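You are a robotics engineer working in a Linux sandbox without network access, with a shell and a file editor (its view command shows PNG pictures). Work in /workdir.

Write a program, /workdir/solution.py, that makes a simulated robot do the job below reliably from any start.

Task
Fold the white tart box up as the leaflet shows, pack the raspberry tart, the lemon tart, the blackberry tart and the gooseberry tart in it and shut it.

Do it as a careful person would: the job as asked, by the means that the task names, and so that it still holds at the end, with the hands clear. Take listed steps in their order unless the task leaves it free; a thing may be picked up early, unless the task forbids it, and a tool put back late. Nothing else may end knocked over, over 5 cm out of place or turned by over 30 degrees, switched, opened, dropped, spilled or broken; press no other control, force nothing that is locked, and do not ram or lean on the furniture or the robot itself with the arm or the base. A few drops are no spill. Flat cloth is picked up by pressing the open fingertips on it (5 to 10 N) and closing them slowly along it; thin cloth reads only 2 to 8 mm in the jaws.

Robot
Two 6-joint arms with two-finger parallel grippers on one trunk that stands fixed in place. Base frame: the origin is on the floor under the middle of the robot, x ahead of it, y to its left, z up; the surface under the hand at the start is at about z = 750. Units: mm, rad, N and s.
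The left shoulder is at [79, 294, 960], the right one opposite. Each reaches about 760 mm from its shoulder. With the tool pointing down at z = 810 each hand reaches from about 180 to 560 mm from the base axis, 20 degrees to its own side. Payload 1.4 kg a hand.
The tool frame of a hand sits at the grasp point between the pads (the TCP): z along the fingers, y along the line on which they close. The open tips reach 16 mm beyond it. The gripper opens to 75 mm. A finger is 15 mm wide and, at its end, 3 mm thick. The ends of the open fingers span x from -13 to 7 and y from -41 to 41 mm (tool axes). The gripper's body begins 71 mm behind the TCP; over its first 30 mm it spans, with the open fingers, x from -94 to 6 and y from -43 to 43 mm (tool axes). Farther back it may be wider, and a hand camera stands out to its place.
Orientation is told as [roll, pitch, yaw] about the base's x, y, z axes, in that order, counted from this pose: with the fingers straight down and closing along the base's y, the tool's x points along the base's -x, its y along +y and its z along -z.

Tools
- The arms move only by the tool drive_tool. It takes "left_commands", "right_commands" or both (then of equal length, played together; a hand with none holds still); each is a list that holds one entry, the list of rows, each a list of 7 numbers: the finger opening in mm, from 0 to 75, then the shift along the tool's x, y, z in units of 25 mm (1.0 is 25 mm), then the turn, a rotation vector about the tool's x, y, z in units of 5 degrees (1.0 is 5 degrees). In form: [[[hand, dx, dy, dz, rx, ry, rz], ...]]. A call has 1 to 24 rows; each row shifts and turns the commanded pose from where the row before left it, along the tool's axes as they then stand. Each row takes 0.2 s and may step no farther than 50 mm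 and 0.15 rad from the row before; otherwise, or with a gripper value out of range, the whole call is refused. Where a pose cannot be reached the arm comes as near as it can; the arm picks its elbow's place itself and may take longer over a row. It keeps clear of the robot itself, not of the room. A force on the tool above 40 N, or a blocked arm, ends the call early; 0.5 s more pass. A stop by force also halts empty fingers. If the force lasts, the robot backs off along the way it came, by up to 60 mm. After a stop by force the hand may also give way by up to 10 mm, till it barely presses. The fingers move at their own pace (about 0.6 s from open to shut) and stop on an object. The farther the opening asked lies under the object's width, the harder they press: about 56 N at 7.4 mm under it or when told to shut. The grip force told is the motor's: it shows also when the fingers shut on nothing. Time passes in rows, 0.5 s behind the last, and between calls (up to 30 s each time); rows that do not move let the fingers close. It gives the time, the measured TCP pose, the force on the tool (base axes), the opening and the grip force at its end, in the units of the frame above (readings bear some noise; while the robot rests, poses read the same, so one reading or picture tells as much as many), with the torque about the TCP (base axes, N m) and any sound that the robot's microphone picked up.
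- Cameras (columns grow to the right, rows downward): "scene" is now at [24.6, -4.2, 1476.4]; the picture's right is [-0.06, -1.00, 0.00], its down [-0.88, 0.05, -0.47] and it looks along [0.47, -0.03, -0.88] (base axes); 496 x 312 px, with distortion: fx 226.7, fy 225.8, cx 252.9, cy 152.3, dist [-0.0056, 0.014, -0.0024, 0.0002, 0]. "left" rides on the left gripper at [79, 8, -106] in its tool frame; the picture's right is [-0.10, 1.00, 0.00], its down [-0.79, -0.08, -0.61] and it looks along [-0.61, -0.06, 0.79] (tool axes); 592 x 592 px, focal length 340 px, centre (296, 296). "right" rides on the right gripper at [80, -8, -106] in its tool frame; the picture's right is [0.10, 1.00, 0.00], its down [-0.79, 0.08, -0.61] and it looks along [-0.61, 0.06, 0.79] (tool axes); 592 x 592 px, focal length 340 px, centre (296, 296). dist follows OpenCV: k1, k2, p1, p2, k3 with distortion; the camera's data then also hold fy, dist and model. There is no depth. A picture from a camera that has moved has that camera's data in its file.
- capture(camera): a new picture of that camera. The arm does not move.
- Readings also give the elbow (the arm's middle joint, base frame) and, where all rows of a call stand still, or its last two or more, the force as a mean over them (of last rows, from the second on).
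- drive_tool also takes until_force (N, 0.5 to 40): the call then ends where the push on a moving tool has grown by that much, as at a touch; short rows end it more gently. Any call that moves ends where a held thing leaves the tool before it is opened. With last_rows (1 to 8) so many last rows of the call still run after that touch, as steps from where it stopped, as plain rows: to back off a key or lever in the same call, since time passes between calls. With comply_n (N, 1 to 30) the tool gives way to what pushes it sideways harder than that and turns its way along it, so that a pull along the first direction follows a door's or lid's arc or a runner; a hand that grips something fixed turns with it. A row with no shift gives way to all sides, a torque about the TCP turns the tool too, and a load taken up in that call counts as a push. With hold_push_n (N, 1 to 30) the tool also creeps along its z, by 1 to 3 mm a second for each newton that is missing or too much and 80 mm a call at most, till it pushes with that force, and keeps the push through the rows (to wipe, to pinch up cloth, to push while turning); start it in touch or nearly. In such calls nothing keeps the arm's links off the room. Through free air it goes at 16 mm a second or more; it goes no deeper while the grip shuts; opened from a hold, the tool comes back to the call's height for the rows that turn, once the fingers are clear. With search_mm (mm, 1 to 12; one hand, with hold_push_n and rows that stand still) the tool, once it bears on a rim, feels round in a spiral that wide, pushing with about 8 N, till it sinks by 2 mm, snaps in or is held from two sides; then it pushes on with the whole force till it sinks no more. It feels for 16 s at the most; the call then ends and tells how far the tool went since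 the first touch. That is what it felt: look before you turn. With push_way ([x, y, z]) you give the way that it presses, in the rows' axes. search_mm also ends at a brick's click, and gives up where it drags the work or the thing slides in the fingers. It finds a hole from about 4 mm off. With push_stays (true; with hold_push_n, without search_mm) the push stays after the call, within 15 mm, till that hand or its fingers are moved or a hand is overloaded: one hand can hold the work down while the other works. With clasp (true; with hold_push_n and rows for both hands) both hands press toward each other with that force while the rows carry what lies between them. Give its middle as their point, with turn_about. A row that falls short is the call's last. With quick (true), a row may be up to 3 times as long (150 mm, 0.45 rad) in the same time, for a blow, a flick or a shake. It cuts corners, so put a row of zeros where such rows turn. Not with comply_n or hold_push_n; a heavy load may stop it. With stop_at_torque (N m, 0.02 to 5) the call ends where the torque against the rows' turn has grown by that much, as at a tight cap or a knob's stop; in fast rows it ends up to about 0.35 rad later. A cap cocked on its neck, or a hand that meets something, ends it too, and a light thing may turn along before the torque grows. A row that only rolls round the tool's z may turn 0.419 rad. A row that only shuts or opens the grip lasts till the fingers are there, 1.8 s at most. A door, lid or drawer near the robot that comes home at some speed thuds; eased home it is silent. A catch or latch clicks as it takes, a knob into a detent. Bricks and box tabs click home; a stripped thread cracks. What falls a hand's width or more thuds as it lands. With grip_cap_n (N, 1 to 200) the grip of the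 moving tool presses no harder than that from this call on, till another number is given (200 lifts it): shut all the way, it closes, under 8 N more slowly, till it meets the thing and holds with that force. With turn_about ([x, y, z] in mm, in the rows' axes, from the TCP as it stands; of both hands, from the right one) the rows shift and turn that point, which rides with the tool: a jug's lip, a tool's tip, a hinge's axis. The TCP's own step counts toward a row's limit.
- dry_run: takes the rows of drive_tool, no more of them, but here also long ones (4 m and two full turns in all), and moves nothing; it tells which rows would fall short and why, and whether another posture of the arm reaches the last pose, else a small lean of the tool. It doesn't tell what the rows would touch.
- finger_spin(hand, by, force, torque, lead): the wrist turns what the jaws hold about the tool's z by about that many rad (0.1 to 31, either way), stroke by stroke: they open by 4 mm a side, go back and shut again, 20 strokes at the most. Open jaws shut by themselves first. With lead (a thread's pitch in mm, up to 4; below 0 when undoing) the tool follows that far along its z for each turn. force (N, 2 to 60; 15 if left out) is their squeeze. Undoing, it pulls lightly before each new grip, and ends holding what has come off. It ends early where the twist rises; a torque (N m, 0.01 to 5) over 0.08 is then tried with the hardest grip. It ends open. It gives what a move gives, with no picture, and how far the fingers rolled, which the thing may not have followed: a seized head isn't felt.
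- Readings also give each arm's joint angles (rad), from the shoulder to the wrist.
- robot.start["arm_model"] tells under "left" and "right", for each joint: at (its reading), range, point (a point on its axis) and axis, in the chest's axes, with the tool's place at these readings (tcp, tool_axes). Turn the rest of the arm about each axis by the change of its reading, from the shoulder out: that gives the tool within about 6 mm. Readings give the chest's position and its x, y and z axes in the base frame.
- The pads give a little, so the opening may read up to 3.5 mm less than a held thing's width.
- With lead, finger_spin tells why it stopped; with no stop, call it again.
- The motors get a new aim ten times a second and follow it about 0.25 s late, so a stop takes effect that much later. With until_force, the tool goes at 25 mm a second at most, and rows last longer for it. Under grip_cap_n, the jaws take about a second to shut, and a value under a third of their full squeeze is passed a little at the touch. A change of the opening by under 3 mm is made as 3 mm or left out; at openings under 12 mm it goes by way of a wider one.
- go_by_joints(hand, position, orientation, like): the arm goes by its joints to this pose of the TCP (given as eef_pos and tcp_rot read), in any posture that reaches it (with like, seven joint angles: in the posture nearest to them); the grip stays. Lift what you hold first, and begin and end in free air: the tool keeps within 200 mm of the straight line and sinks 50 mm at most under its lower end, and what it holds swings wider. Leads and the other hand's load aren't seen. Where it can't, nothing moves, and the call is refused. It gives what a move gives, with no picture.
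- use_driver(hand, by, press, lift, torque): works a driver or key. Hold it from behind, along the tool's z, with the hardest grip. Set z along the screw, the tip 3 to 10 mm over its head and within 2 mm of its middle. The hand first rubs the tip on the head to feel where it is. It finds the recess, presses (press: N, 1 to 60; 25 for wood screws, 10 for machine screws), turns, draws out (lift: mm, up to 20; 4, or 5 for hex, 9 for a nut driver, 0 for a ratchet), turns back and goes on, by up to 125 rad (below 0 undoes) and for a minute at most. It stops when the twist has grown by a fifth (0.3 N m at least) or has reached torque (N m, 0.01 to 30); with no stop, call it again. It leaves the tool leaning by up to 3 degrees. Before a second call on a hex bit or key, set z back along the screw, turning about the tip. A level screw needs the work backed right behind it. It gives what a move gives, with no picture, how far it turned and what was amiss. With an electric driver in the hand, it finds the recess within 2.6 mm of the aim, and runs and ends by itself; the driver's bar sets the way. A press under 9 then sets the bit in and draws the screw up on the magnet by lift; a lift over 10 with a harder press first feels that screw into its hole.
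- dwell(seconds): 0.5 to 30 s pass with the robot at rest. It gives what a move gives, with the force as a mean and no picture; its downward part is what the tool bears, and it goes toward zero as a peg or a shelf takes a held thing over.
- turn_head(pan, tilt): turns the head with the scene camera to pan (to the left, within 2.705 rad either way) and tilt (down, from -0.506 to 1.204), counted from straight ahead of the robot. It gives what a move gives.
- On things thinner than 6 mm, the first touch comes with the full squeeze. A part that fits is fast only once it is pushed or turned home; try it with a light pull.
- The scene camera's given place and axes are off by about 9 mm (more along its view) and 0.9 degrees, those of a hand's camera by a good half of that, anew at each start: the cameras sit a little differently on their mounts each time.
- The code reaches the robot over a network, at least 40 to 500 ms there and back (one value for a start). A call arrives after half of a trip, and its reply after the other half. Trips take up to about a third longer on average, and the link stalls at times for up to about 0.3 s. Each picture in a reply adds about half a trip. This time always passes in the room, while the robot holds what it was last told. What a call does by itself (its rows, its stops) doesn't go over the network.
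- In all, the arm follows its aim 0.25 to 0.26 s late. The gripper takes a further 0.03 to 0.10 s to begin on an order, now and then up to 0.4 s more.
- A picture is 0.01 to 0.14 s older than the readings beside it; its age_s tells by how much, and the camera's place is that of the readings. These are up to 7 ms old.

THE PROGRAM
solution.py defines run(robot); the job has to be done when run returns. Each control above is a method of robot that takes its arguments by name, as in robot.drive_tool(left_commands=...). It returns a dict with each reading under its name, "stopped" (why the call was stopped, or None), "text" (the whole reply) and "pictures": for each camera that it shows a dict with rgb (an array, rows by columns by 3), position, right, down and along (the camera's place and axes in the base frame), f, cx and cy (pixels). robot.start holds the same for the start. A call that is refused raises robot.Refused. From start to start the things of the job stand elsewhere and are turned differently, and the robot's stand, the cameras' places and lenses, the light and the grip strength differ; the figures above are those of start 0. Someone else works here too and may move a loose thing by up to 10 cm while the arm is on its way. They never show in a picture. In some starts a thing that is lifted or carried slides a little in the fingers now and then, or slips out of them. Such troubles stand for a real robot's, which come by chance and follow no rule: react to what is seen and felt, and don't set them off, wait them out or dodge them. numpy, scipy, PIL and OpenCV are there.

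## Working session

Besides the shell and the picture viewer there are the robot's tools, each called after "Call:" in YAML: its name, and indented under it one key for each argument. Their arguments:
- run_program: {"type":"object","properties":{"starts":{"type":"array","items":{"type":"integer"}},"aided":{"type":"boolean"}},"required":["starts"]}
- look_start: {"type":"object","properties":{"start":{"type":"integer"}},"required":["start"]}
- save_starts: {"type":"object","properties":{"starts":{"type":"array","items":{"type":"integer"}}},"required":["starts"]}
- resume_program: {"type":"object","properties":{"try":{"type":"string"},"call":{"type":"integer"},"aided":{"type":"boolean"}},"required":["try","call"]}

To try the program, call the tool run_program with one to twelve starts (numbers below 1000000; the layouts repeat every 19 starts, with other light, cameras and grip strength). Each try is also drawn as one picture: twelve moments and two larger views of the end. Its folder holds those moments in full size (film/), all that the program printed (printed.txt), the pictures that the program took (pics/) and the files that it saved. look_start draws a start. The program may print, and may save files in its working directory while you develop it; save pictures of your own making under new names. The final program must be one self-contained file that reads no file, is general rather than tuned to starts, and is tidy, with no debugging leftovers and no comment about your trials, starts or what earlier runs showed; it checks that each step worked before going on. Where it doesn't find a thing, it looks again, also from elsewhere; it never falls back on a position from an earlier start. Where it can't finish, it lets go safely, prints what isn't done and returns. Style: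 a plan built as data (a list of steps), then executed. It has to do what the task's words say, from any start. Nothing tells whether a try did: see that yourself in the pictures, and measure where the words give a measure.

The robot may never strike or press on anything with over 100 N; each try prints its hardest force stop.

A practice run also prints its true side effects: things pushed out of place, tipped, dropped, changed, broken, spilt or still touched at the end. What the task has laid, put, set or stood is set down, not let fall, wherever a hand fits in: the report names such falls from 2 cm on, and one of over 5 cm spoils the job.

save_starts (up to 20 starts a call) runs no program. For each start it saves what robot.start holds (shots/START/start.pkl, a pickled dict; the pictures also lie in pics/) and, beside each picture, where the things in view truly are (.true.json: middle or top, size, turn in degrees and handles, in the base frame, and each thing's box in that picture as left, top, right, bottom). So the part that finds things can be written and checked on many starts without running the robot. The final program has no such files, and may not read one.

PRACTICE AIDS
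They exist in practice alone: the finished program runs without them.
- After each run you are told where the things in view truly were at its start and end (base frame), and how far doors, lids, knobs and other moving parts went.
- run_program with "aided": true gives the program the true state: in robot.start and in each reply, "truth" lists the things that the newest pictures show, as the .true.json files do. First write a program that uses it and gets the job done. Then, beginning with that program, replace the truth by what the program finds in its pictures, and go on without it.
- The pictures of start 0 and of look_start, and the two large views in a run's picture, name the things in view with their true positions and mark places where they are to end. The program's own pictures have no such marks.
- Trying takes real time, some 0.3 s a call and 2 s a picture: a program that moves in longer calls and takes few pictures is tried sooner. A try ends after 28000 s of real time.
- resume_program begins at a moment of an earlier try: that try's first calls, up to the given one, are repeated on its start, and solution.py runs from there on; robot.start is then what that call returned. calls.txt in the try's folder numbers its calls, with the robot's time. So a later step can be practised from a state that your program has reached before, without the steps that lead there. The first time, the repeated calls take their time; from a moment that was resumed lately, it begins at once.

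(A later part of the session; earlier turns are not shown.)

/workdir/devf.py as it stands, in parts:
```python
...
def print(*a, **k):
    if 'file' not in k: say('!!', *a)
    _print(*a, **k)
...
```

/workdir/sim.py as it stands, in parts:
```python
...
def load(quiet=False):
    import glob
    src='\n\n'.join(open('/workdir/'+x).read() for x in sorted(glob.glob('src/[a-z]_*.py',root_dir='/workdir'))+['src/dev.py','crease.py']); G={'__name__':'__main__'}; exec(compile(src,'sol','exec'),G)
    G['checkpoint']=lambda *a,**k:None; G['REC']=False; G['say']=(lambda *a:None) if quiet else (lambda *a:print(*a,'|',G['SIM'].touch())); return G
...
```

Call:
run_program:
  starts: [2021,1019,58,76,111,114]
  aided: true

```text
start 2021: the program ran to its end; ended at 243 s after 441 calls; force stops 0; side effects: none; picture: runs/136_start2021/film.png
truly, at the start (base frame, mm): white tart box middle [378.0, -173.0, 751.0], turned -153.0 degrees; raspberry tart middle [341.0, 102.0, 763.0], turned 66.0 degrees; white tart box inside top [379.0, -175.0, 753.0], turned -153.0 degrees; lemon tart middle [376.0, 181.0, 763.0], turned 66.0 degrees; blackberry tart middle [262.0, 137.0, 763.0], turned 66.0 degrees; gooseberry tart middle [297.0, 216.0, 763.0], turned 66.0 degrees; white tart box front wall middle [325.0, -69.0, 751.0], turned to -0.0 degrees (shut 90.0, open 0.0); small baking sheet middle [319.0, 159.0, 755.0], turned 66.0 degrees; white tart box wall top middle [313.0, -45.0, 751.0], turned to -0.0 degrees (shut 90.0, open 0.0); white tart box inner wall middle [300.0, -20.0, 751.0], turned to 0.0 degrees (shut 90.0, open 0.0); white tart box right front ear middle [226.0, -119.0, 751.0], turned to -0.0 degrees (shut 90.0, open 0.0);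 white tart box right side middle [279.0, -223.0, 751.0], turned to 0.0 degrees (shut 90.0, open 0.0); white tart box left front ear middle [424.0, -18.0, 751.0], turned to -0.0 degrees (shut 90.0, open 0.0); white tart box left side middle [477.0, -123.0, 751.0], turned to 0.0 degrees (shut 90.0, open 0.0); white tart box back wall middle [431.0, -277.0, 751.0], turned to -0.0 degrees (shut 90.0, open 0.0); white tart box right back ear middle [332.0, -327.0, 751.0], turned to 0.0 degrees (shut 90.0, open 0.0)
truly, at the end (base frame, mm): white tart box middle [378.0, -173.0, 751.0], turned -153.0 degrees; raspberry tart middle [338.0, 132.0, 763.0], turned 67.0 degrees; white tart box inside top [379.0, -175.0, 753.0], turned -153.0 degrees; lemon tart middle [375.0, 192.0, 762.0], turned 66.0 degrees; blackberry tart middle [266.0, 136.0, 763.0], turned 66.0 degrees; gooseberry tart middle [300.0, 215.0, 763.0], turned 66.0 degrees; white tart box right back ear middle [332.0, -327.0, 751.0], turned to 0.0 degrees (shut 90.0, open 0.0); white tart box right lid wing middle [393.0, -424.0, 751.0], turned to 0.0 degrees (shut 90.0, open 0.0); white tart box right side middle [279.0, -223.0, 751.0], turned to 0.0 degrees (shut 90.0, open 0.0); white tart box back wall middle [431.0, -277.0, 751.0], turned to -0.0 degrees (shut 90.0, open 0.0); white tart box lid middle [481.0, -376.0, 751.0], turned to 0.0 degrees (shut 90.0, open 0.0); small baking sheet middle [319.0, 159.0, 755.0], turned 66.0 degrees; white tart box right front ear middle [226.0, -119.0, 751.0], turned to -0.0 degrees (shut 90.0, open 0.0); white tart box lid flap middle [530.0, -470.0, 751.0], turned to 0.0 degrees (shut 90.0, open 0.0); white tart box left back ear middle [530.0, -226.0, 751.0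], turned to 0.0 degrees (shut 90.0, open 0.0); white tart box front wall middle [325.0, -69.0, 751.0], turned to -0.0 degrees (shut 90.0, open 0.0)
truly, parts that move: white tart box front wall turns from 90 (shut) to 0 (open) degrees: -0 at the start, -0 to -0 on the way, -0 at the end; white tart box wall top turns from 90 (shut) to 0 (open) degrees: -0 at the start, -0 to -0 on the way, -0 at the end; white tart box inner wall turns from 90 (shut) to 0 (open) degrees: 0 at the start, 0 to 0 on the way, 0 at the end; white tart box right front ear turns from 90 (shut) to 0 (open) degrees: -0 at the start, -0 to -0 on the way, -0 at the end; white tart box right side turns from 90 (shut) to 0 (open) degrees: 0 at the start, 0 to 0 on the way, 0 at the end; white tart box left front ear turns from 90 (shut) to 0 (open) degrees: -0 at the start, -0 to -0 on the way, -0 at the end; white tart box left side turns from 90 (shut) to 0 (open) degrees: 0 at the start, 0 to 0 on the way, 0 at the end; white tart box back wall turns from 90 (shut) to 0 (open) degrees: -0 at the start, -0 to -0 on the way, -0 at the end
The box is folded, packed and shut.

start 1019: the program ran to its end; ended at 275 s after 437 calls; force stops 0; side effects: none; picture: runs/136_start1019/film.png
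truly, at the start (base frame, mm): white tart box middle [417.0, -142.0, 751.0], turned 159.0 degrees; raspberry tart middle [462.0, 158.0, 763.0], turned 96.0 degrees; white tart box inside top [416.0, -143.0, 753.0], turned 159.0 degrees; lemon tart middle [453.0, 244.0, 763.0], turned 96.0 degrees; blackberry tart middle [376.0, 149.0, 763.0], turned 96.0 degrees; gooseberry tart middle [367.0, 235.0, 763.0], turned 96.0 degrees; white tart box right side middle [313.0, -102.0, 751.0], turned to 0.0 degrees (shut 90.0, open 0.0); white tart box right front ear middle [355.0, 8.0, 751.0], turned to -0.0 degrees (shut 90.0, open 0.0); small baking sheet middle [414.0, 197.0, 755.0], turned 96.0 degrees; white tart box right back ear middle [272.0, -210.0, 751.0], turned to 0.0 degrees (shut 90.0, open 0.0); white tart box front wall middle [459.0, -33.0, 751.0], turned to -0.0 degrees (shut 90.0, open 0.0); white tart box wall top middle [469.0, -7.0, 751.0], turned to -0.0 degrees (shut 90.0, open 0.0); white tart box inner wall middle [478.0, 19.0, 751.0], turned to 0.0 degrees (shut 90.0, open 0.0); white tart box back wall middle [376.0, -250.0, 751.0], turned to -0.0 degrees (shut 90.0, open 0.0); white tart box right lid wing middle [240.0, -321.0, 751.0], turned to 0.0 degrees (shut 90.0, open 0.0); white tart box left side middle [521.0, -181.0, 751.0], turned to 0.0 degrees (shut 90.0, open 0.0)
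truly, at the end (base frame, mm): white tart box middle [417.0, -142.0, 751.0], turned 159.0 degrees; raspberry tart middle [462.0, 159.0, 763.0], turned 96.0 degrees; white tart box inside top [416.0, -143.0, 753.0], turned 159.0 degrees; lemon tart middle [452.0, 244.0, 763.0], turned 96.0 degrees; blackberry tart middle [375.0, 150.0, 763.0], turned 96.0 degrees; gooseberry tart middle [366.0, 235.0, 763.0], turned 96.0 degrees; white tart box right lid wing middle [240.0, -321.0, 751.0], turned to 0.0 degrees (shut 90.0, open 0.0); white tart box lid flap middle [298.0, -453.0, 751.0], turned to 0.0 degrees (shut 90.0, open 0.0); white tart box lid middle [336.0, -354.0, 751.0], turned to 0.0 degrees (shut 90.0, open 0.0); white tart box right back ear middle [272.0, -210.0, 751.0], turned to 0.0 degrees (shut 90.0, open 0.0); white tart box left lid wing middle [429.0, -393.0, 751.0], turned to 0.0 degrees (shut 90.0, open 0.0); white tart box back wall middle [376.0, -250.0, 751.0], turned to -0.0 degrees (shut 90.0, open 0.0); small baking sheet middle [414.0, 197.0, 755.0], turned 96.0 degrees; white tart box left back ear middle [480.0, -289.0, 751.0], turned to 0.0 degrees (shut 90.0, open 0.0); white tart box right side middle [313.0, -102.0, 751.0], turned to 0.0 degrees (shut 90.0, open 0.0); white tart box left side middle [521.0, -181.0, 751.0], turned to 0.0 degrees (shut 90.0, open 0.0)
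truly, parts that move: white tart box right side turns from 90 (shut) to 0 (open) degrees: 0 at the start, 0 to 0 on the way, 0 at the end; white tart box right front ear turns from 90 (shut) to 0 (open) degrees: -0 at the start, -0 to -0 on the way, -0 at the end; white tart box right back ear turns from 90 (shut) to 0 (open) degrees: 0 at the start, 0 to 0 on the way, 0 at the end; white tart box front wall turns from 90 (shut) to 0 (open) degrees: -0 at the start, -0 to -0 on the way, -0 at the end; white tart box wall top turns from 90 (shut) to 0 (open) degrees: -0 at the start, -0 to -0 on the way, -0 at the end; white tart box inner wall turns from 90 (shut) to 0 (open) degrees: 0 at the start, 0 to 0 on the way, 0 at the end; white tart box back wall turns from 90 (shut) to 0 (open) degrees: -0 at the start, -0 to -0 on the way, -0 at the end; white tart box right lid wing turns from 90 (shut) to 0 (open) degrees: 0 at the start, 0 to 0 on the way, 0 at the end
The box is folded, packed and shut.

start 58: the program ran to its end; ended at 638 s after 330 calls; force stops 0; side effects: none; picture: runs/136_start58/film.png
truly, at the start (base frame, mm): white tart box middle [386.0, -235.0, 751.0], turned -152.0 degrees; raspberry tart middle [450.0, 44.0, 763.0], turned 65.0 degrees; white tart box inside top [387.0, -237.0, 753.0], turned -152.0 degrees; lemon tart middle [486.0, 122.0, 763.0], turned 65.0 degrees; blackberry tart middle [372.0, 80.0, 763.0], turned 65.0 degrees; gooseberry tart middle [408.0, 158.0, 763.0], turned 65.0 degrees; white tart box front wall middle [331.0, -133.0, 751.0], turned to -0.0 degrees (shut 90.0, open 0.0); white tart box wall top middle [318.0, -108.0, 751.0], turned to -0.0 degrees (shut 90.0, open 0.0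); white tart box right side middle [288.0, -288.0, 751.0], turned to 0.0 degrees (shut 90.0, open 0.0); white tart box right front ear middle [233.0, -184.0, 751.0], turned to -0.0 degrees (shut 90.0, open 0.0); white tart box inner wall middle [305.0, -84.0, 751.0], turned to 0.0 degrees (shut 90.0, open 0.0); white tart box left side middle [484.0, -183.0, 751.0], turned to 0.0 degrees (shut 90.0, open 0.0); white tart box left front ear middle [429.0, -79.0, 751.0], turned to -0.0 degrees (shut 90.0, open 0.0); white tart box back wall middle [441.0, -338.0, 751.0], turned to -0.0 degrees (shut 90.0, open 0.0); white tart box right back ear middle [343.0, -390.0, 751.0], turned to 0.0 degrees (shut 90.0, open 0.0); white tart box left back ear middle [539.0, -285.0, 751.0], turned to 0.0 degrees (shut 90.0, open 0.0)
truly, at the end (base frame, mm): white tart box middle [386.0, -235.0, 751.0], turned -152.0 degrees; raspberry tart middle [453.0, 42.0, 763.0], turned 63.0 degrees; white tart box inside top [387.0, -237.0, 753.0], turned -152.0 degrees; lemon tart middle [485.0, 125.0, 763.0], turned 61.0 degrees; blackberry tart middle [375.0, 77.0, 763.0], turned 61.0 degrees; gooseberry tart middle [413.0, 161.0, 763.0], turned 69.0 degrees; white tart box right back ear middle [343.0, -390.0, 751.0], turned to 0.0 degrees (shut 90.0, open 0.0); white tart box right side middle [288.0, -288.0, 751.0], turned to 0.0 degrees (shut 90.0, open 0.0); white tart box right lid wing middle [406.0, -486.0, 751.0], turned to 0.0 degrees (shut 90.0, open 0.0); white tart box right front ear middle [233.0, -184.0, 751.0], turned to -0.0 degrees (shut 90.0, open 0.0); white tart box back wall middle [441.0, -338.0, 751.0], turned to -0.0 degrees (shut 90.0, open 0.0); white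 tart box lid middle [494.0, -436.0, 751.0], turned to 0.0 degrees (shut 90.0, open 0.0); white tart box front wall middle [331.0, -133.0, 751.0], turned to -0.0 degrees (shut 90.0, open 0.0); white tart box wall top middle [318.0, -108.0, 751.0], turned to -0.0 degrees (shut 90.0, open 0.0); white tart box inner wall middle [305.0, -84.0, 751.0], turned to 0.0 degrees (shut 90.0, open 0.0); small baking sheet middle [429.0, 102.0, 755.0], turned 65.0 degrees
truly, parts that move: white tart box front wall turns from 90 (shut) to 0 (open) degrees: -0 at the start, -0 to -0 on the way, -0 at the end; white tart box wall top turns from 90 (shut) to 0 (open) degrees: -0 at the start, -0 to -0 on the way, -0 at the end; white tart box right side turns from 90 (shut) to 0 (open) degrees: 0 at the start, 0 to 0 on the way, 0 at the end; white tart box right front ear turns from 90 (shut) to 0 (open) degrees: -0 at the start, -0 to -0 on the way, -0 at the end; white tart box inner wall turns from 90 (shut) to 0 (open) degrees: 0 at the start, 0 to 0 on the way, 0 at the end; white tart box left side turns from 90 (shut) to 0 (open) degrees: 0 at the start, 0 to 0 on the way, 0 at the end; white tart box left front ear turns from 90 (shut) to 0 (open) degrees: -0 at the start, -0 to -0 on the way, -0 at the end; white tart box back wall turns from 90 (shut) to 0 (open) degrees: -0 at the start, -0 to -0 on the way, -0 at the end
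The box is folded, packed and shut.

start 76: the program ran to its end; ended at 617 s after 347 calls; force stops 0; side effects: none; picture: runs/136_start76/film.png
truly, at the start (base frame, mm): white tart box middle [444.0, -156.0, 751.0], turned 166.0 degrees; raspberry tart middle [341.0, 183.0, 763.0], turned -32.0 degrees; white tart box inside top [444.0, -158.0, 753.0], turned 166.0 degrees; lemon tart middle [415.0, 138.0, 763.0], turned -32.0 degrees; blackberry tart middle [386.0, 256.0, 763.0], turned -32.0 degrees; gooseberry tart middle [460.0, 211.0, 763.0], turned -32.0 degrees; white tart box right side middle [336.0, -129.0, 751.0], turned to 0.0 degrees (shut 90.0, open 0.0); white tart box right front ear middle [365.0, -16.0, 751.0], turned to -0.0 degrees (shut 90.0, open 0.0); white tart box right back ear middle [309.0, -242.0, 751.0], turned to 0.0 degrees (shut 90.0, open 0.0); white tart box front wall middle [472.0, -44.0, 751.0], turned to -0.0 degrees (shut 90.0, open 0.0); white tart box wall top middle [479.0, -17.0, 751.0], turned to -0.0 degrees (shut 90.0, open 0.0); white tart box back wall middle [416.0, -269.0, 751.0], turned to -0.0 degrees (shut 90.0, open 0.0); white tart box inner wall middle [486.0, 10.0, 751.0], turned to 0.0 degrees (shut 90.0, open 0.0); white tart box left side middle [552.0, -183.0, 751.0], turned to 0.0 degrees (shut 90.0, open 0.0); white tart box right lid wing middle [290.0, -356.0, 751.0], turned to 0.0 degrees (shut 90.0, open 0.0); white tart box left front ear middle [580.0, -69.0, 751.0], turned to -0.0 degrees (shut 90.0, open 0.0)
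truly, at the end (base frame, mm): white tart box middle [444.0, -156.0, 751.0], turned 166.0 degrees; raspberry tart middle [345.0, 185.0, 763.0], turned -34.0 degrees; white tart box inside top [444.0, -158.0, 753.0], turned 166.0 degrees; lemon tart middle [418.0, 140.0, 763.0], turned -34.0 degrees; blackberry tart middle [387.0, 254.0, 763.0], turned -37.0 degrees; gooseberry tart middle [462.0, 213.0, 763.0], turned -32.0 degrees; white tart box right lid wing middle [290.0, -356.0, 751.0], turned to 0.0 degrees (shut 90.0, open 0.0); white tart box lid flap middle [363.0, -480.0, 751.0], turned to 0.0 degrees (shut 90.0, open 0.0); white tart box lid middle [389.0, -377.0, 751.0], turned to 0.0 degrees (shut 90.0, open 0.0); white tart box right back ear middle [309.0, -242.0, 751.0], turned to 0.0 degrees (shut 90.0, open 0.0); white tart box back wall middle [416.0, -269.0, 751.0], turned to -0.0 degrees (shut 90.0, open 0.0); white tart box left lid wing middle [487.0, -405.0, 751.0], turned to 0.0 degrees (shut 90.0, open 0.0); small baking sheet middle [400.0, 197.0, 755.0], turned -32.0 degrees; white tart box right side middle [336.0, -129.0, 751.0], turned to 0.0 degrees (shut 90.0, open 0.0); white tart box left back ear middle [524.0, -296.0, 751.0], turned to 0.0 degrees (shut 90.0, open 0.0); white tart box left side middle [552.0, -183.0, 751.0], turned to 0.0 degrees (shut 90.0, open 0.0)
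truly, parts that move: white tart box right side turns from 90 (shut) to 0 (open) degrees: 0 at the start, 0 to 0 on the way, 0 at the end; white tart box right front ear turns from 90 (shut) to 0 (open) degrees: -0 at the start, -0 to -0 on the way, -0 at the end; white tart box right back ear turns from 90 (shut) to 0 (open) degrees: 0 at the start, 0 to 0 on the way, 0 at the end; white tart box front wall turns from 90 (shut) to 0 (open) degrees: -0 at the start, -0 to -0 on the way, -0 at the end; white tart box wall top turns from 90 (shut) to 0 (open) degrees: -0 at the start, -0 to -0 on the way, -0 at the end; white tart box back wall turns from 90 (shut) to 0 (open) degrees: -0 at the start, -0 to -0 on the way, -0 at the end; white tart box inner wall turns from 90 (shut) to 0 (open) degrees: 0 at the start, 0 to 0 on the way, 0 at the end; white tart box left side turns from 90 (shut) to 0 (open) degrees: 0 at the start, 0 to 0 on the way, 0 at the end
The box is folded, packed and shut.

start 111: the program ran to its end; ended at 623 s after 345 calls; force stops 0; side effects: tart raspberry broken; picture: runs/136_start111/film.png
truly, at the start (base frame, mm): white tart box middle [296.0, -219.0, 751.0], turned 164.0 degrees; raspberry tart middle [491.0, 167.0, 763.0], turned -167.0 degrees; white tart box inside top [296.0, -220.0, 753.0], turned 164.0 degrees; lemon tart middle [407.0, 148.0, 763.0], turned -167.0 degrees; blackberry tart middle [511.0, 84.0, 763.0], turned -167.0 degrees; gooseberry tart middle [427.0, 64.0, 763.0], turned -167.0 degrees; white tart box front wall middle [327.0, -107.0, 751.0], turned to -0.0 degrees (shut 90.0, open 0.0); white tart box wall top middle [335.0, -80.0, 751.0], turned to -0.0 degrees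 (shut 90.0, open 0.0); white tart box inner wall middle [342.0, -53.0, 751.0], turned to 0.0 degrees (shut 90.0, open 0.0); white tart box right front ear middle [221.0, -76.0, 751.0], turned to -0.0 degrees (shut 90.0, open 0.0); white tart box left front ear middle [435.0, -135.0, 751.0], turned to -0.0 degrees (shut 90.0, open 0.0); white tart box right side middle [189.0, -189.0, 751.0], turned to 0.0 degrees (shut 90.0, open 0.0); white tart box left side middle [403.0, -248.0, 751.0], turned to 0.0 degrees (shut 90.0, open 0.0); white tart box back wall middle [265.0, -331.0, 751.0], turned to -0.0 degrees (shut 90.0, open 0.0); small baking sheet middle [459.0, 116.0, 755.0], turned -167.0 degrees; white tart box left back ear middle [372.0, -360.0, 751.0], turned to 0.0 degrees (shut 90.0, open 0.0)
truly, at the end (base frame, mm): white tart box middle [296.0, -219.0, 751.0], turned 164.0 degrees; raspberry tart middle [495.0, 168.0, 763.0], turned -166.0 degrees; white tart box inside top [296.0, -220.0, 753.0], turned 164.0 degrees; lemon tart middle [414.0, 147.0, 763.0], turned -166.0 degrees; blackberry tart middle [513.0, 89.0, 763.0], turned -170.0 degrees; gooseberry tart middle [427.0, 68.0, 763.0], turned -170.0 degrees; white tart box lid middle [235.0, -438.0, 751.0], turned to 0.0 degrees (shut 90.0, open 0.0); white tart box back wall middle [265.0, -331.0, 751.0], turned to -0.0 degrees (shut 90.0, open 0.0); white tart box right lid wing middle [137.0, -414.0, 751.0], turned to 0.0 degrees (shut 90.0, open 0.0); white tart box left lid wing middle [332.0, -468.0, 751.0], turned to 0.0 degrees (shut 90.0, open 0.0); white tart box right back ear middle [158.0, -301.0, 751.0], turned to 0.0 degrees (shut 90.0, open 0.0); white tart box lid flap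 middle [207.0, -540.0, 751.0], turned to 0.0 degrees (shut 90.0, open 0.0); white tart box left back ear middle [372.0, -360.0, 751.0], turned to 0.0 degrees (shut 90.0, open 0.0); white tart box right side middle [189.0, -189.0, 751.0], turned to 0.0 degrees (shut 90.0, open 0.0); white tart box left side middle [403.0, -248.0, 751.0], turned to 0.0 degrees (shut 90.0, open 0.0); white tart box front wall middle [327.0, -107.0, 751.0], turned to -0.0 degrees (shut 90.0, open 0.0)
truly, parts that move: white tart box front wall turns from 90 (shut) to 0 (open) degrees: -0 at the start, -0 to -0 on the way, -0 at the end; white tart box wall top turns from 90 (shut) to 0 (open) degrees: -0 at the start, -0 to -0 on the way, -0 at the end; white tart box inner wall turns from 90 (shut) to 0 (open) degrees: 0 at the start, 0 to 0 on the way, 0 at the end; white tart box right front ear turns from 90 (shut) to 0 (open) degrees: -0 at the start, -0 to -0 on the way, -0 at the end; white tart box left front ear turns from 90 (shut) to 0 (open) degrees: -0 at the start, -0 to -0 on the way, -0 at the end; white tart box right side turns from 90 (shut) to 0 (open) degrees: 0 at the start, 0 to 0 on the way, 0 at the end; white tart box left side turns from 90 (shut) to 0 (open) degrees: 0 at the start, 0 to 0 on the way, 0 at the end; white tart box back wall turns from 90 (shut) to 0 (open) degrees: -0 at the start, -0 to -0 on the way, -0 at the end
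The box is folded, packed and shut.

start 114: the program ran to its end; ended at 577 s after 349 calls; force stops 0; side effects: none; picture: runs/136_start114/film.png
truly, at the start (base frame, mm): white tart box middle [444.0, -156.0, 751.0], turned 166.0 degrees; raspberry tart middle [341.0, 183.0, 763.0], turned -32.0 degrees; white tart box inside top [444.0, -158.0, 753.0], turned 166.0 degrees; lemon tart middle [415.0, 138.0, 763.0], turned -32.0 degrees; blackberry tart middle [386.0, 256.0, 763.0], turned -32.0 degrees; gooseberry tart middle [460.0, 211.0, 763.0], turned -32.0 degrees; white tart box right side middle [336.0, -129.0, 751.0], turned to 0.0 degrees (shut 90.0, open 0.0); white tart box right front ear middle [365.0, -16.0, 751.0], turned to -0.0 degrees (shut 90.0, open 0.0); small baking sheet middle [401.0, 197.0, 755.0], turned -32.0 degrees; white tart box right back ear middle [309.0, -242.0, 751.0], turned to 0.0 degrees (shut 90.0, open 0.0); white tart box front wall middle [472.0, -44.0, 751.0], turned to -0.0 degrees (shut 90.0, open 0.0); white tart box wall top middle [479.0, -17.0, 751.0], turned to -0.0 degrees (shut 90.0, open 0.0); white tart box inner wall middle [486.0, 10.0, 751.0], turned to 0.0 degrees (shut 90.0, open 0.0); white tart box back wall middle [416.0, -269.0, 751.0], turned to -0.0 degrees (shut 90.0, open 0.0); white tart box right lid wing middle [290.0, -356.0, 751.0], turned to 0.0 degrees (shut 90.0, open 0.0); white tart box left side middle [552.0, -183.0, 751.0], turned to 0.0 degrees (shut 90.0, open 0.0)
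truly, at the end (base frame, mm): white tart box middle [444.0, -156.0, 751.0], turned 166.0 degrees; raspberry tart middle [340.0, 184.0, 763.0], turned -34.0 degrees; white tart box inside top [444.0, -158.0, 753.0], turned 166.0 degrees; lemon tart middle [420.0, 140.0, 763.0], turned -37.0 degrees; blackberry tart middle [388.0, 255.0, 763.0], turned -33.0 degrees; gooseberry tart middle [462.0, 213.0, 763.0], turned -37.0 degrees; white tart box right lid wing middle [290.0, -356.0, 751.0], turned to 0.0 degrees (shut 90.0, open 0.0); white tart box lid middle [389.0, -377.0, 751.0], turned to 0.0 degrees (shut 90.0, open 0.0); white tart box lid flap middle [363.0, -480.0, 751.0], turned to 0.0 degrees (shut 90.0, open 0.0); white tart box right back ear middle [309.0, -242.0, 751.0], turned to 0.0 degrees (shut 90.0, open 0.0); white tart box back wall middle [416.0, -269.0, 751.0], turned to -0.0 degrees (shut 90.0, open 0.0); white tart box left lid wing middle [487.0, -405.0, 751.0], turned to 0.0 degrees (shut 90.0, open 0.0); small baking sheet middle [400.0, 197.0, 755.0], turned -32.0 degrees; white tart box right side middle [336.0, -129.0, 751.0], turned to 0.0 degrees (shut 90.0, open 0.0); white tart box left back ear middle [524.0, -296.0, 751.0], turned to 0.0 degrees (shut 90.0, open 0.0); white tart box left side middle [552.0, -183.0, 751.0], turned to 0.0 degrees (shut 90.0, open 0.0)
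truly, parts that move: white tart box right side turns from 90 (shut) to 0 (open) degrees: 0 at the start, 0 to 0 on the way, 0 at the end; white tart box right front ear turns from 90 (shut) to 0 (open) degrees: -0 at the start, -0 to -0 on the way, -0 at the end; white tart box right back ear turns from 90 (shut) to 0 (open) degrees: 0 at the start, 0 to 0 on the way, 0 at the end; white tart box front wall turns from 90 (shut) to 0 (open) degrees: -0 at the start, -0 to -0 on the way, -0 at the end; white tart box wall top turns from 90 (shut) to 0 (open) degrees: -0 at the start, -0 to -0 on the way, -0 at the end; white tart box inner wall turns from 90 (shut) to 0 (open) degrees: 0 at the start, 0 to 0 on the way, 0 at the end; white tart box back wall turns from 90 (shut) to 0 (open) degrees: -0 at the start, -0 to -0 on the way, -0 at the end; white tart box right lid wing turns from 90 (shut) to 0 (open) degrees: 0 at the start, 0 to 0 on the way, 0 at the end
The box is folded, packed and shut.
```

```bash
cd /workdir && for s in 2021 1019 58 76 111 114; do echo "== $s"; cat runs/136_start$s/grip.txt; done
```

```text
== 2021
# H raspberry left 0
burst H raspberry 45.6/4.7 45.3/3.0 4.3
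burst H raspberry 49.3/3.7 48.7/1.2 4.4
burst H raspberry 51.1/13.5 46.8/2.9 4.3
pic H raspberry 56
# A lemon left 0
burst A lemon 48.7/8.4 47.4/1.5 4.3
burst A lemon 48.4/3.9 47.7/1.4 4.3
burst A lemon 48.4/7.1 47.4/2.2 4.3
pic A lemon 79
# E blackberry left 0
burst E blackberry 49.0/7.8 47.7/1.5 4.5
burst E blackberry 50.5/9.4 48.0/1.8 4.3
burst E blackberry 46.8/3.9 46.5/2.3 4.4
pic E blackberry 103
# A gooseberry left 0
burst A gooseberry 48.0/3.3 47.1/1.1 4.4
burst A gooseberry 46.5/0.9 46.5/1.0 4.3
burst A gooseberry 47.7/0.9 47.4/1.6 4.2
pic A gooseberry 127
== 1019
# H raspberry left 0
burst H raspberry 48.9/4.3 48.3/1.9 7.0
burst H raspberry 49.8/12.3 48.0/1.8 7.2
burst H raspberry 48.0/2.2 48.0/2.6 7.0
pic H raspberry 54
# A lemon left 0
burst A lemon 47.7/8.1 46.5/2.7 7.1
burst A lemon 49.2/6.3 48.3/1.9 6.9
burst A lemon 48.6/5.3 47.7/1.5 7.3
pic A lemon 77
# E blackberry left 0
burst E blackberry 50.1/0.7 50.1/1.1 6.9
burst E blackberry 51.0/9.0 48.6/1.8 7.5
burst E blackberry 50.7/0.7 50.7/0.5 7.0
pic E blackberry 100
# A gooseberry left 0
burst A gooseberry 48.3/10.2 46.5/2.8 7.2
burst A gooseberry 48.6/9.5 47.1/2.0 7.0
burst A gooseberry 48.0/4.0 47.7/1.9 7.0
pic A gooseberry 123
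== 58
# H raspberry left 0
H 67.2/3.1 43.5/4.2 = 43.5/4.0
H 67.6/0.0 47.9/1.0 = 47.9/1.1 up 47.9/1.0 z784 z784
H 67.8/0.2 47.9/1.1 = 47.9/1.1
H 67.8/0.1 47.7/0.8 = 47.7/1.3
H 66.8/0.1 47.0/1.4 = 47.0/1.4
H 67.2/0.0 47.5/1.4 = 47.5/1.4
H 67.4/0.0 41.8/5.2 = 41.8/5.4
H 66.8/0.0 46.6/2.1 = 46.6/1.9
H 66.8/0.1 44.1/3.3 = 44.1/2.8
H 67.2/0.0 47.0/2.0 = 47.0/1.9 up 47.0/1.1 z779 z779
pic H raspberry 101
# E lemon left 0
E 65.9/0.0 47.5/1.5 = 47.5/1.4
E 67.4/0.0 47.2/1.6 = 47.2/1.6 up 47.2/1.5 z780 z780
E 67.2/0.0 49.8/0.7 = 49.8/0.8
E 66.8/0.0 J47.0/0.7 = 47.0/1.2
E 67.2/0.0 J47.0/1.4 = 47.0/1.6
E 67.0/0.0 50.2/1.1 = 50.2/0.8
E 67.2/0.2 49.4/0.4 = 49.4/0.6
E 67.4/0.0 50.6/0.8 = 50.6/0.6
E 67.6/0.0 47.5/1.4 = 47.5/1.4
E 67.4/0.1 47.5/2.3 = 47.5/2.0 up 47.5/1.5 z779 z779
pic E lemon 172
# F blackberry left 0
F 65.9/0.1 J47.5/1.4 = 47.5/1.3
F 67.4/0.2 J47.9/1.0 = 47.9/1.3 up 47.9/1.0 z779 z780
F 66.8/0.1 J49.1/1.0 = 49.1/0.7
F 68.0/0.0 J49.6/1.0 = 49.4/0.8
F 67.4/0.1 J48.7/2.1 = 48.7/2.3
F 66.8/0.1 J48.3/1.8 = 48.3/1.8
F 67.2/0.0 48.7/1.9 = 48.5/1.8
F 67.8/0.0 49.1/2.4 = 49.1/2.4
F 67.2/0.1 48.5/1.6 = 48.5/1.8
F 66.6/0.0 50.8/1.8 = 50.8/1.6 up 50.8/1.1 z779 z779
pic F blackberry 251
# G gooseberry left 0
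G 68.9/0.1 J50.2/0.9 = 50.0/0.5
G 68.2/0.0 J49.8/0.9 = 49.8/0.9 up 49.8/0.8 z780 z781
G 66.8/0.1 J50.2/0.6 = 50.2/0.6
G 67.2/0.0 J49.8/0.8 = 49.8/0.9
G 66.8/0.0 J50.4/0.8 = 50.4/0.5
G 68.5/0.0 49.6/0.6 = 49.6/0.5
G 67.4/0.1 49.8/0.5 = 49.8/0.3
G 67.8/0.0 49.1/0.4 = 49.1/0.5
G 68.0/0.1 49.4/0.8 = 49.4/1.0
G 68.2/0.1 50.4/0.5 = 50.4/0.9 up 50.4/0.4 z779 z780
pic G gooseberry 328
== 76
# F raspberry left 0
F 66.0/0.0 49.4/1.3 = 49.4/1.2
F 67.3/0.1 J47.9/1.7 = 47.9/1.6 up 47.9/2.6 z780 z780
F 66.9/0.0 J49.8/0.8 = 49.8/0.9
F 66.8/0.0 J49.2/0.9 = 49.2/1.4
F 67.2/0.1 J47.5/2.0 = 47.5/2.1
F 66.6/0.1 J49.2/1.2 = 49.2/1.5
F 67.2/0.1 J47.5/2.5 = 47.5/2.5
F 67.6/0.1 J48.0/1.6 = 48.0/1.6
F 67.0/0.0 J49.4/0.6 = 49.4/0.6
F 67.3/0.1 J48.6/1.0 = 48.6/0.6 up 48.6/1.1 z781 z781
pic F raspberry 116
# G lemon left 0
G 68.5/0.0 J50.4/1.1 = 50.4/0.7
G 67.3/0.2 J49.9/1.0 = 49.9/0.7 up 49.9/1.0 z780 z780
G 67.0/0.0 J50.1/0.8 = 50.1/0.7
G 67.0/0.1 J49.9/1.5 = 49.9/1.1
G 67.0/0.2 J49.8/1.0 = 49.8/0.7
G 66.9/0.0 J50.2/0.8 = 50.2/0.8
G 67.3/0.0 J50.1/0.4 = 50.1/0.8
G 68.1/0.0 50.2/0.8 = 50.2/0.9
G 67.2/0.1 J50.1/0.8 = 50.1/1.0
G 67.0/0.1 J49.6/1.1 = 49.6/0.8 up 49.6/1.0 z780 z780
pic G lemon 203
# H blackberry left 0
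H 67.6/0.0 48.1/2.1 = 48.1/1.9
H 67.2/0.1 45.8/3.3 = 45.8/3.4 up 45.8/3.0 z781 z781
H 66.8/0.0 46.5/3.1 = 46.5/2.7
H 66.5/0.0 46.4/2.6 = 46.4/2.8
H 67.3/0.1 47.9/1.9 = 47.9/2.1
H 66.8/0.0 46.4/2.7 = 46.4/2.9
H 67.3/0.0 47.7/2.0 = 47.7/2.2
H 67.6/0.1 48.1/1.3 = 48.1/1.6
H 67.0/0.0 47.5/1.6 = 47.5/1.7
H 66.6/0.1 46.0/3.3 = 46.0/3.3 up 46.0/3.2 z780 z780
pic H blackberry 270
# E gooseberry left 0
E 66.0/0.0 48.9/1.5 = 48.9/1.6
E 66.9/0.1 J46.6/2.4 = 46.6/2.6 up 46.6/2.5 z780 z780
E 66.8/0.0 50.9/1.0 = 50.9/0.9
E 66.8/0.0 51.0/1.4 = 51.1/1.3
E 67.0/0.0 J46.6/3.3 = 46.6/2.9
E 67.6/0.0 48.9/1.2 = 48.9/1.3
E 66.9/0.0 48.1/1.7 = 48.1/1.6
E 67.2/0.0 J46.6/2.4 = 46.6/2.4
E 66.8/0.0 49.0/1.4 = 49.0/1.4
E 67.0/0.1 J46.6/3.1 = 46.6/2.9 up 46.6/3.3 z779 z779
pic E gooseberry 345
== 111
# E raspberry left 0
E 66.1/0.0 51.1/0.8 = 51.1/0.9
E 67.2/0.0 J46.2/2.0 = 46.2/2.0 up 46.2/2.1 z781 z781
E 67.2/0.1 J46.2/2.1 = 46.2/2.2
E 67.2/0.1 J46.5/2.5 = 46.5/2.2
E 67.5/0.0 J47.2/0.9 = 47.2/1.1
E 67.2/0.1 J46.5/0.9 = 46.5/0.8
E 66.5/0.1 J47.2/0.7 = 47.2/0.5
E 67.2/0.0 J47.2/0.6 = 47.2/0.6
E 67.5/0.0 J46.5/0.7 = 46.5/0.6
E 66.5/0.0 J45.5/1.3 = 45.5/1.3 up 45.5/1.3 z782 z782
pic E raspberry 118
# F lemon left 0
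F 66.1/0.0 J47.9/1.4 = 47.9/1.5
F 67.2/0.1 J48.3/0.9 = 48.3/0.8 up 48.3/1.7 z779 z779
F 67.5/0.1 J48.6/0.8 = 48.6/0.7
F 66.5/0.1 J47.9/1.2 = 47.9/1.3
F 66.8/0.0 J49.3/0.8 = 49.3/0.8
F 68.2/0.0 J48.6/0.7 = 48.6/0.7
F 67.5/0.0 J49.0/0.8 = 49.0/0.8
F 66.8/0.0 J49.3/1.0 = 49.3/0.8
F 67.5/0.2 J47.6/1.5 = 47.6/1.4
F 66.8/0.0 J49.3/0.5 = 49.3/0.4 up 49.3/0.7 z780 z780
pic F lemon 205
# G blackberry left 0
G 68.9/0.7 J50.0/0.1 = 50.0/0.3
G 68.2/0.0 49.3/1.1 = 49.3/1.2 up 49.3/0.8 z778 z778
G 67.2/0.0 48.6/1.5 = 48.6/1.5
G 67.5/0.1 J50.0/1.1 = 50.0/1.1
G 67.2/0.1 48.3/0.5 = 48.3/0.9
G 67.5/0.0 48.6/0.6 = 48.6/1.3
G 66.5/0.0 50.4/1.1 = 50.4/0.8
G 67.5/0.0 49.7/0.8 = 49.7/0.9
G 66.5/0.0 48.6/0.3 = 48.6/0.6
G 66.8/0.1 48.3/0.7 = 48.3/0.8 up 48.3/1.4 z777 z777
pic G blackberry 276
# H gooseberry left 0
H 68.9/0.0 47.2/1.7 = 47.2/1.6
H 67.2/0.2 47.6/1.8 = 47.6/1.2 up 47.6/1.3 z781 z781
H 66.8/0.1 46.9/2.1 = 46.9/1.9
H 66.8/0.1 47.2/1.7 = 47.2/1.6
H 67.5/0.2 47.6/1.0 = 47.6/1.1
H 66.5/0.2 46.9/1.9 = 46.9/1.6
H 66.8/0.2 47.2/1.1 = 47.2/1.3
H 67.5/0.0 49.7/1.3 = 49.7/1.1
H 66.5/0.1 50.8/1.3 = 50.8/1.0
H 66.8/0.0 49.3/1.8 = 49.3/1.5 up 49.3/1.7 z781 z782
pic H gooseberry 343
== 114
# F raspberry left 0
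F 68.0/0.0 J48.4/2.1 = 48.4/2.0
F 67.3/0.1 J47.7/1.6 = 47.7/1.6 up 47.7/1.5 z779 z779
F 66.9/0.1 J49.5/0.7 = 49.5/1.1
F 67.8/0.1 J47.7/2.1 = 47.7/1.9
F 66.7/0.0 J49.1/0.5 = 49.1/0.8
F 67.1/0.1 48.2/1.1 = 48.2/0.8
F 67.1/0.0 J49.5/0.5 = 49.5/0.5
F 67.3/0.1 J48.4/0.6 = 48.4/0.7
F 66.4/0.0 48.8/1.2 = 48.8/1.0
F 66.9/0.1 48.2/1.2 = 48.2/0.8 up 48.2/1.2 z779 z779
pic F raspberry 112
# G lemon left 0
G 66.0/0.1 J49.9/1.7 = 49.9/1.2
G 66.9/0.0 J49.9/1.2 = 49.9/1.1 up 49.9/0.9 z780 z780
G 67.1/0.1 J49.9/0.6 = 49.9/0.6
G 67.1/0.0 J49.7/0.9 = 49.7/1.0
G 66.9/0.1 J49.7/1.8 = 49.7/1.4
G 66.7/0.1 J49.9/0.7 = 49.9/0.9
G 66.9/0.1 J49.9/0.5 = 49.9/0.7
G 66.9/0.1 J49.5/1.2 = 49.5/1.1
G 67.3/0.0 J49.7/1.2 = 49.7/0.7
G 66.9/0.1 49.3/1.1 = 49.3/1.2 up 49.3/0.8 z781 z782
pic G lemon 197
# H blackberry left 0
H 66.0/0.1 46.2/2.6 = 46.2/2.9
H 67.3/0.0 47.7/2.2 = 47.7/1.9 up 47.7/1.6 z781 z781
H 66.9/0.1 46.2/2.5 = 46.2/3.0
H 67.3/0.2 47.3/2.9 = 47.3/2.3
H 67.3/0.1 51.5/0.9 = 47.7/2.4
H 66.7/0.0 50.8/1.0 = 50.8/0.9
H 66.9/0.0 51.0/0.9 = 51.0/1.0
H 67.1/0.2 51.3/1.4 = 51.3/1.1
H 67.3/0.0 51.7/1.5 = 51.7/1.4
H 66.7/0.1 50.8/1.2 = 50.8/1.1 up 50.8/0.8 z780 z780
pic H blackberry 264
# E gooseberry left 0
E 67.8/0.1 J47.1/2.4 = 47.1/2.4
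E 67.1/0.2 48.4/2.0 = 48.4/1.9 up 49.7/1.2 z778 z778
E 67.1/0.0 J46.6/5.5 = 46.2/3.7
E 67.3/0.0 J46.2/2.9 = 46.2/2.7
E 67.3/0.2 J46.4/3.1 = 46.4/2.7
E 67.5/0.0 J46.6/2.7 = 46.6/2.5
E 66.7/0.1 J46.4/2.8 = 46.4/2.9
E 67.3/0.0 47.7/1.8 = 47.7/2.0
E 66.9/0.1 J46.0/2.6 = 46.0/2.9
E 68.2/0.0 49.5/1.0 = 49.5/0.9 up 49.5/0.5 z777 z777
pic E gooseberry 347
```

```bash
cd /workdir && cat > bu.py <<'E'
import pickle, glob, numpy as np, cv2
rows=[]
for f in sorted(glob.glob('runs/136_start2021/burst_*.pkl'))[:12]:
    ws,first,last,dur=pickle.load(open(f,'rb'))
    print(f,first,last,dur,[round(a,2) for _,a in ws][:5], ws[0][0].shape)
    im=np.concatenate([w[0][10:22] for w in ws[:12]],0)
    rows.append(im)
M=np.concatenate([np.concatenate(rows[i:i+3],1) for i in range(0,12,3)],0)
cv2.imwrite('v/a.png',M[...,::-1])
E
python3 bu.py
```

```text
runs/136_start2021/burst_A_gooseberry_0.pkl 48.0/3.3 47.1/1.1 4.400000000000006 [0.03, 0.05, 0.04, 0.02, 0.02] (40, 592, 3)
runs/136_start2021/burst_A_gooseberry_1.pkl 46.5/0.9 46.5/1.0 4.299999999999983 [0.04, 0.02, 0.04, 0.05, 0.04] (40, 592, 3)
runs/136_start2021/burst_A_gooseberry_2.pkl 47.7/0.9 47.4/1.6 4.200000000000017 [0.03, 0.02, 0.03, 0.05, 0.03] (40, 592, 3)
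runs/136_start2021/burst_A_lemon_0.pkl 48.7/8.4 47.4/1.5 4.299999999999997 [0.04, 0.03, 0.04, 0.02, 0.04] (40, 592, 3)
runs/136_start2021/burst_A_lemon_1.pkl 48.4/3.9 47.7/1.4 4.300000000000011 [0.02, 0.04, 0.04, 0.03, 0.03] (40, 592, 3)
runs/136_start2021/burst_A_lemon_2.pkl 48.4/7.1 47.4/2.2 4.300000000000011 [0.03, 0.02, 0.02, 0.04, 0.03] (40, 592, 3)
runs/136_start2021/burst_E_blackberry_0.pkl 49.0/7.8 47.7/1.5 4.5 [0.05, 0.02, 0.04, 0.03, 0.03] (40, 592, 3)
runs/136_start2021/burst_E_blackberry_1.pkl 50.5/9.4 48.0/1.8 4.300000000000011 [0.05, 0.02, 0.03, 0.03, 0.05] (40, 592, 3)
runs/136_start2021/burst_E_blackberry_2.pkl 46.8/3.9 46.5/2.3 4.399999999999977 [0.02, 0.05, 0.03, 0.02, 0.04] (40, 592, 3)
runs/136_start2021/burst_H_raspberry_0.pkl 45.6/4.7 45.3/3.0 4.299999999999997 [0.03, 0.02, 0.04, 0.04, 0.02] (40, 592, 3)
runs/136_start2021/burst_H_raspberry_1.pkl 49.3/3.7 48.7/1.2 4.400000000000006 [0.04, 0.02, 0.02, 0.02, 0.05] (40, 592, 3)
runs/136_start2021/burst_H_raspberry_2.pkl 51.1/13.5 46.8/2.9 4.299999999999997 [0.05, 0.03, 0.05, 0.04, 0.05] (40, 592, 3)
```

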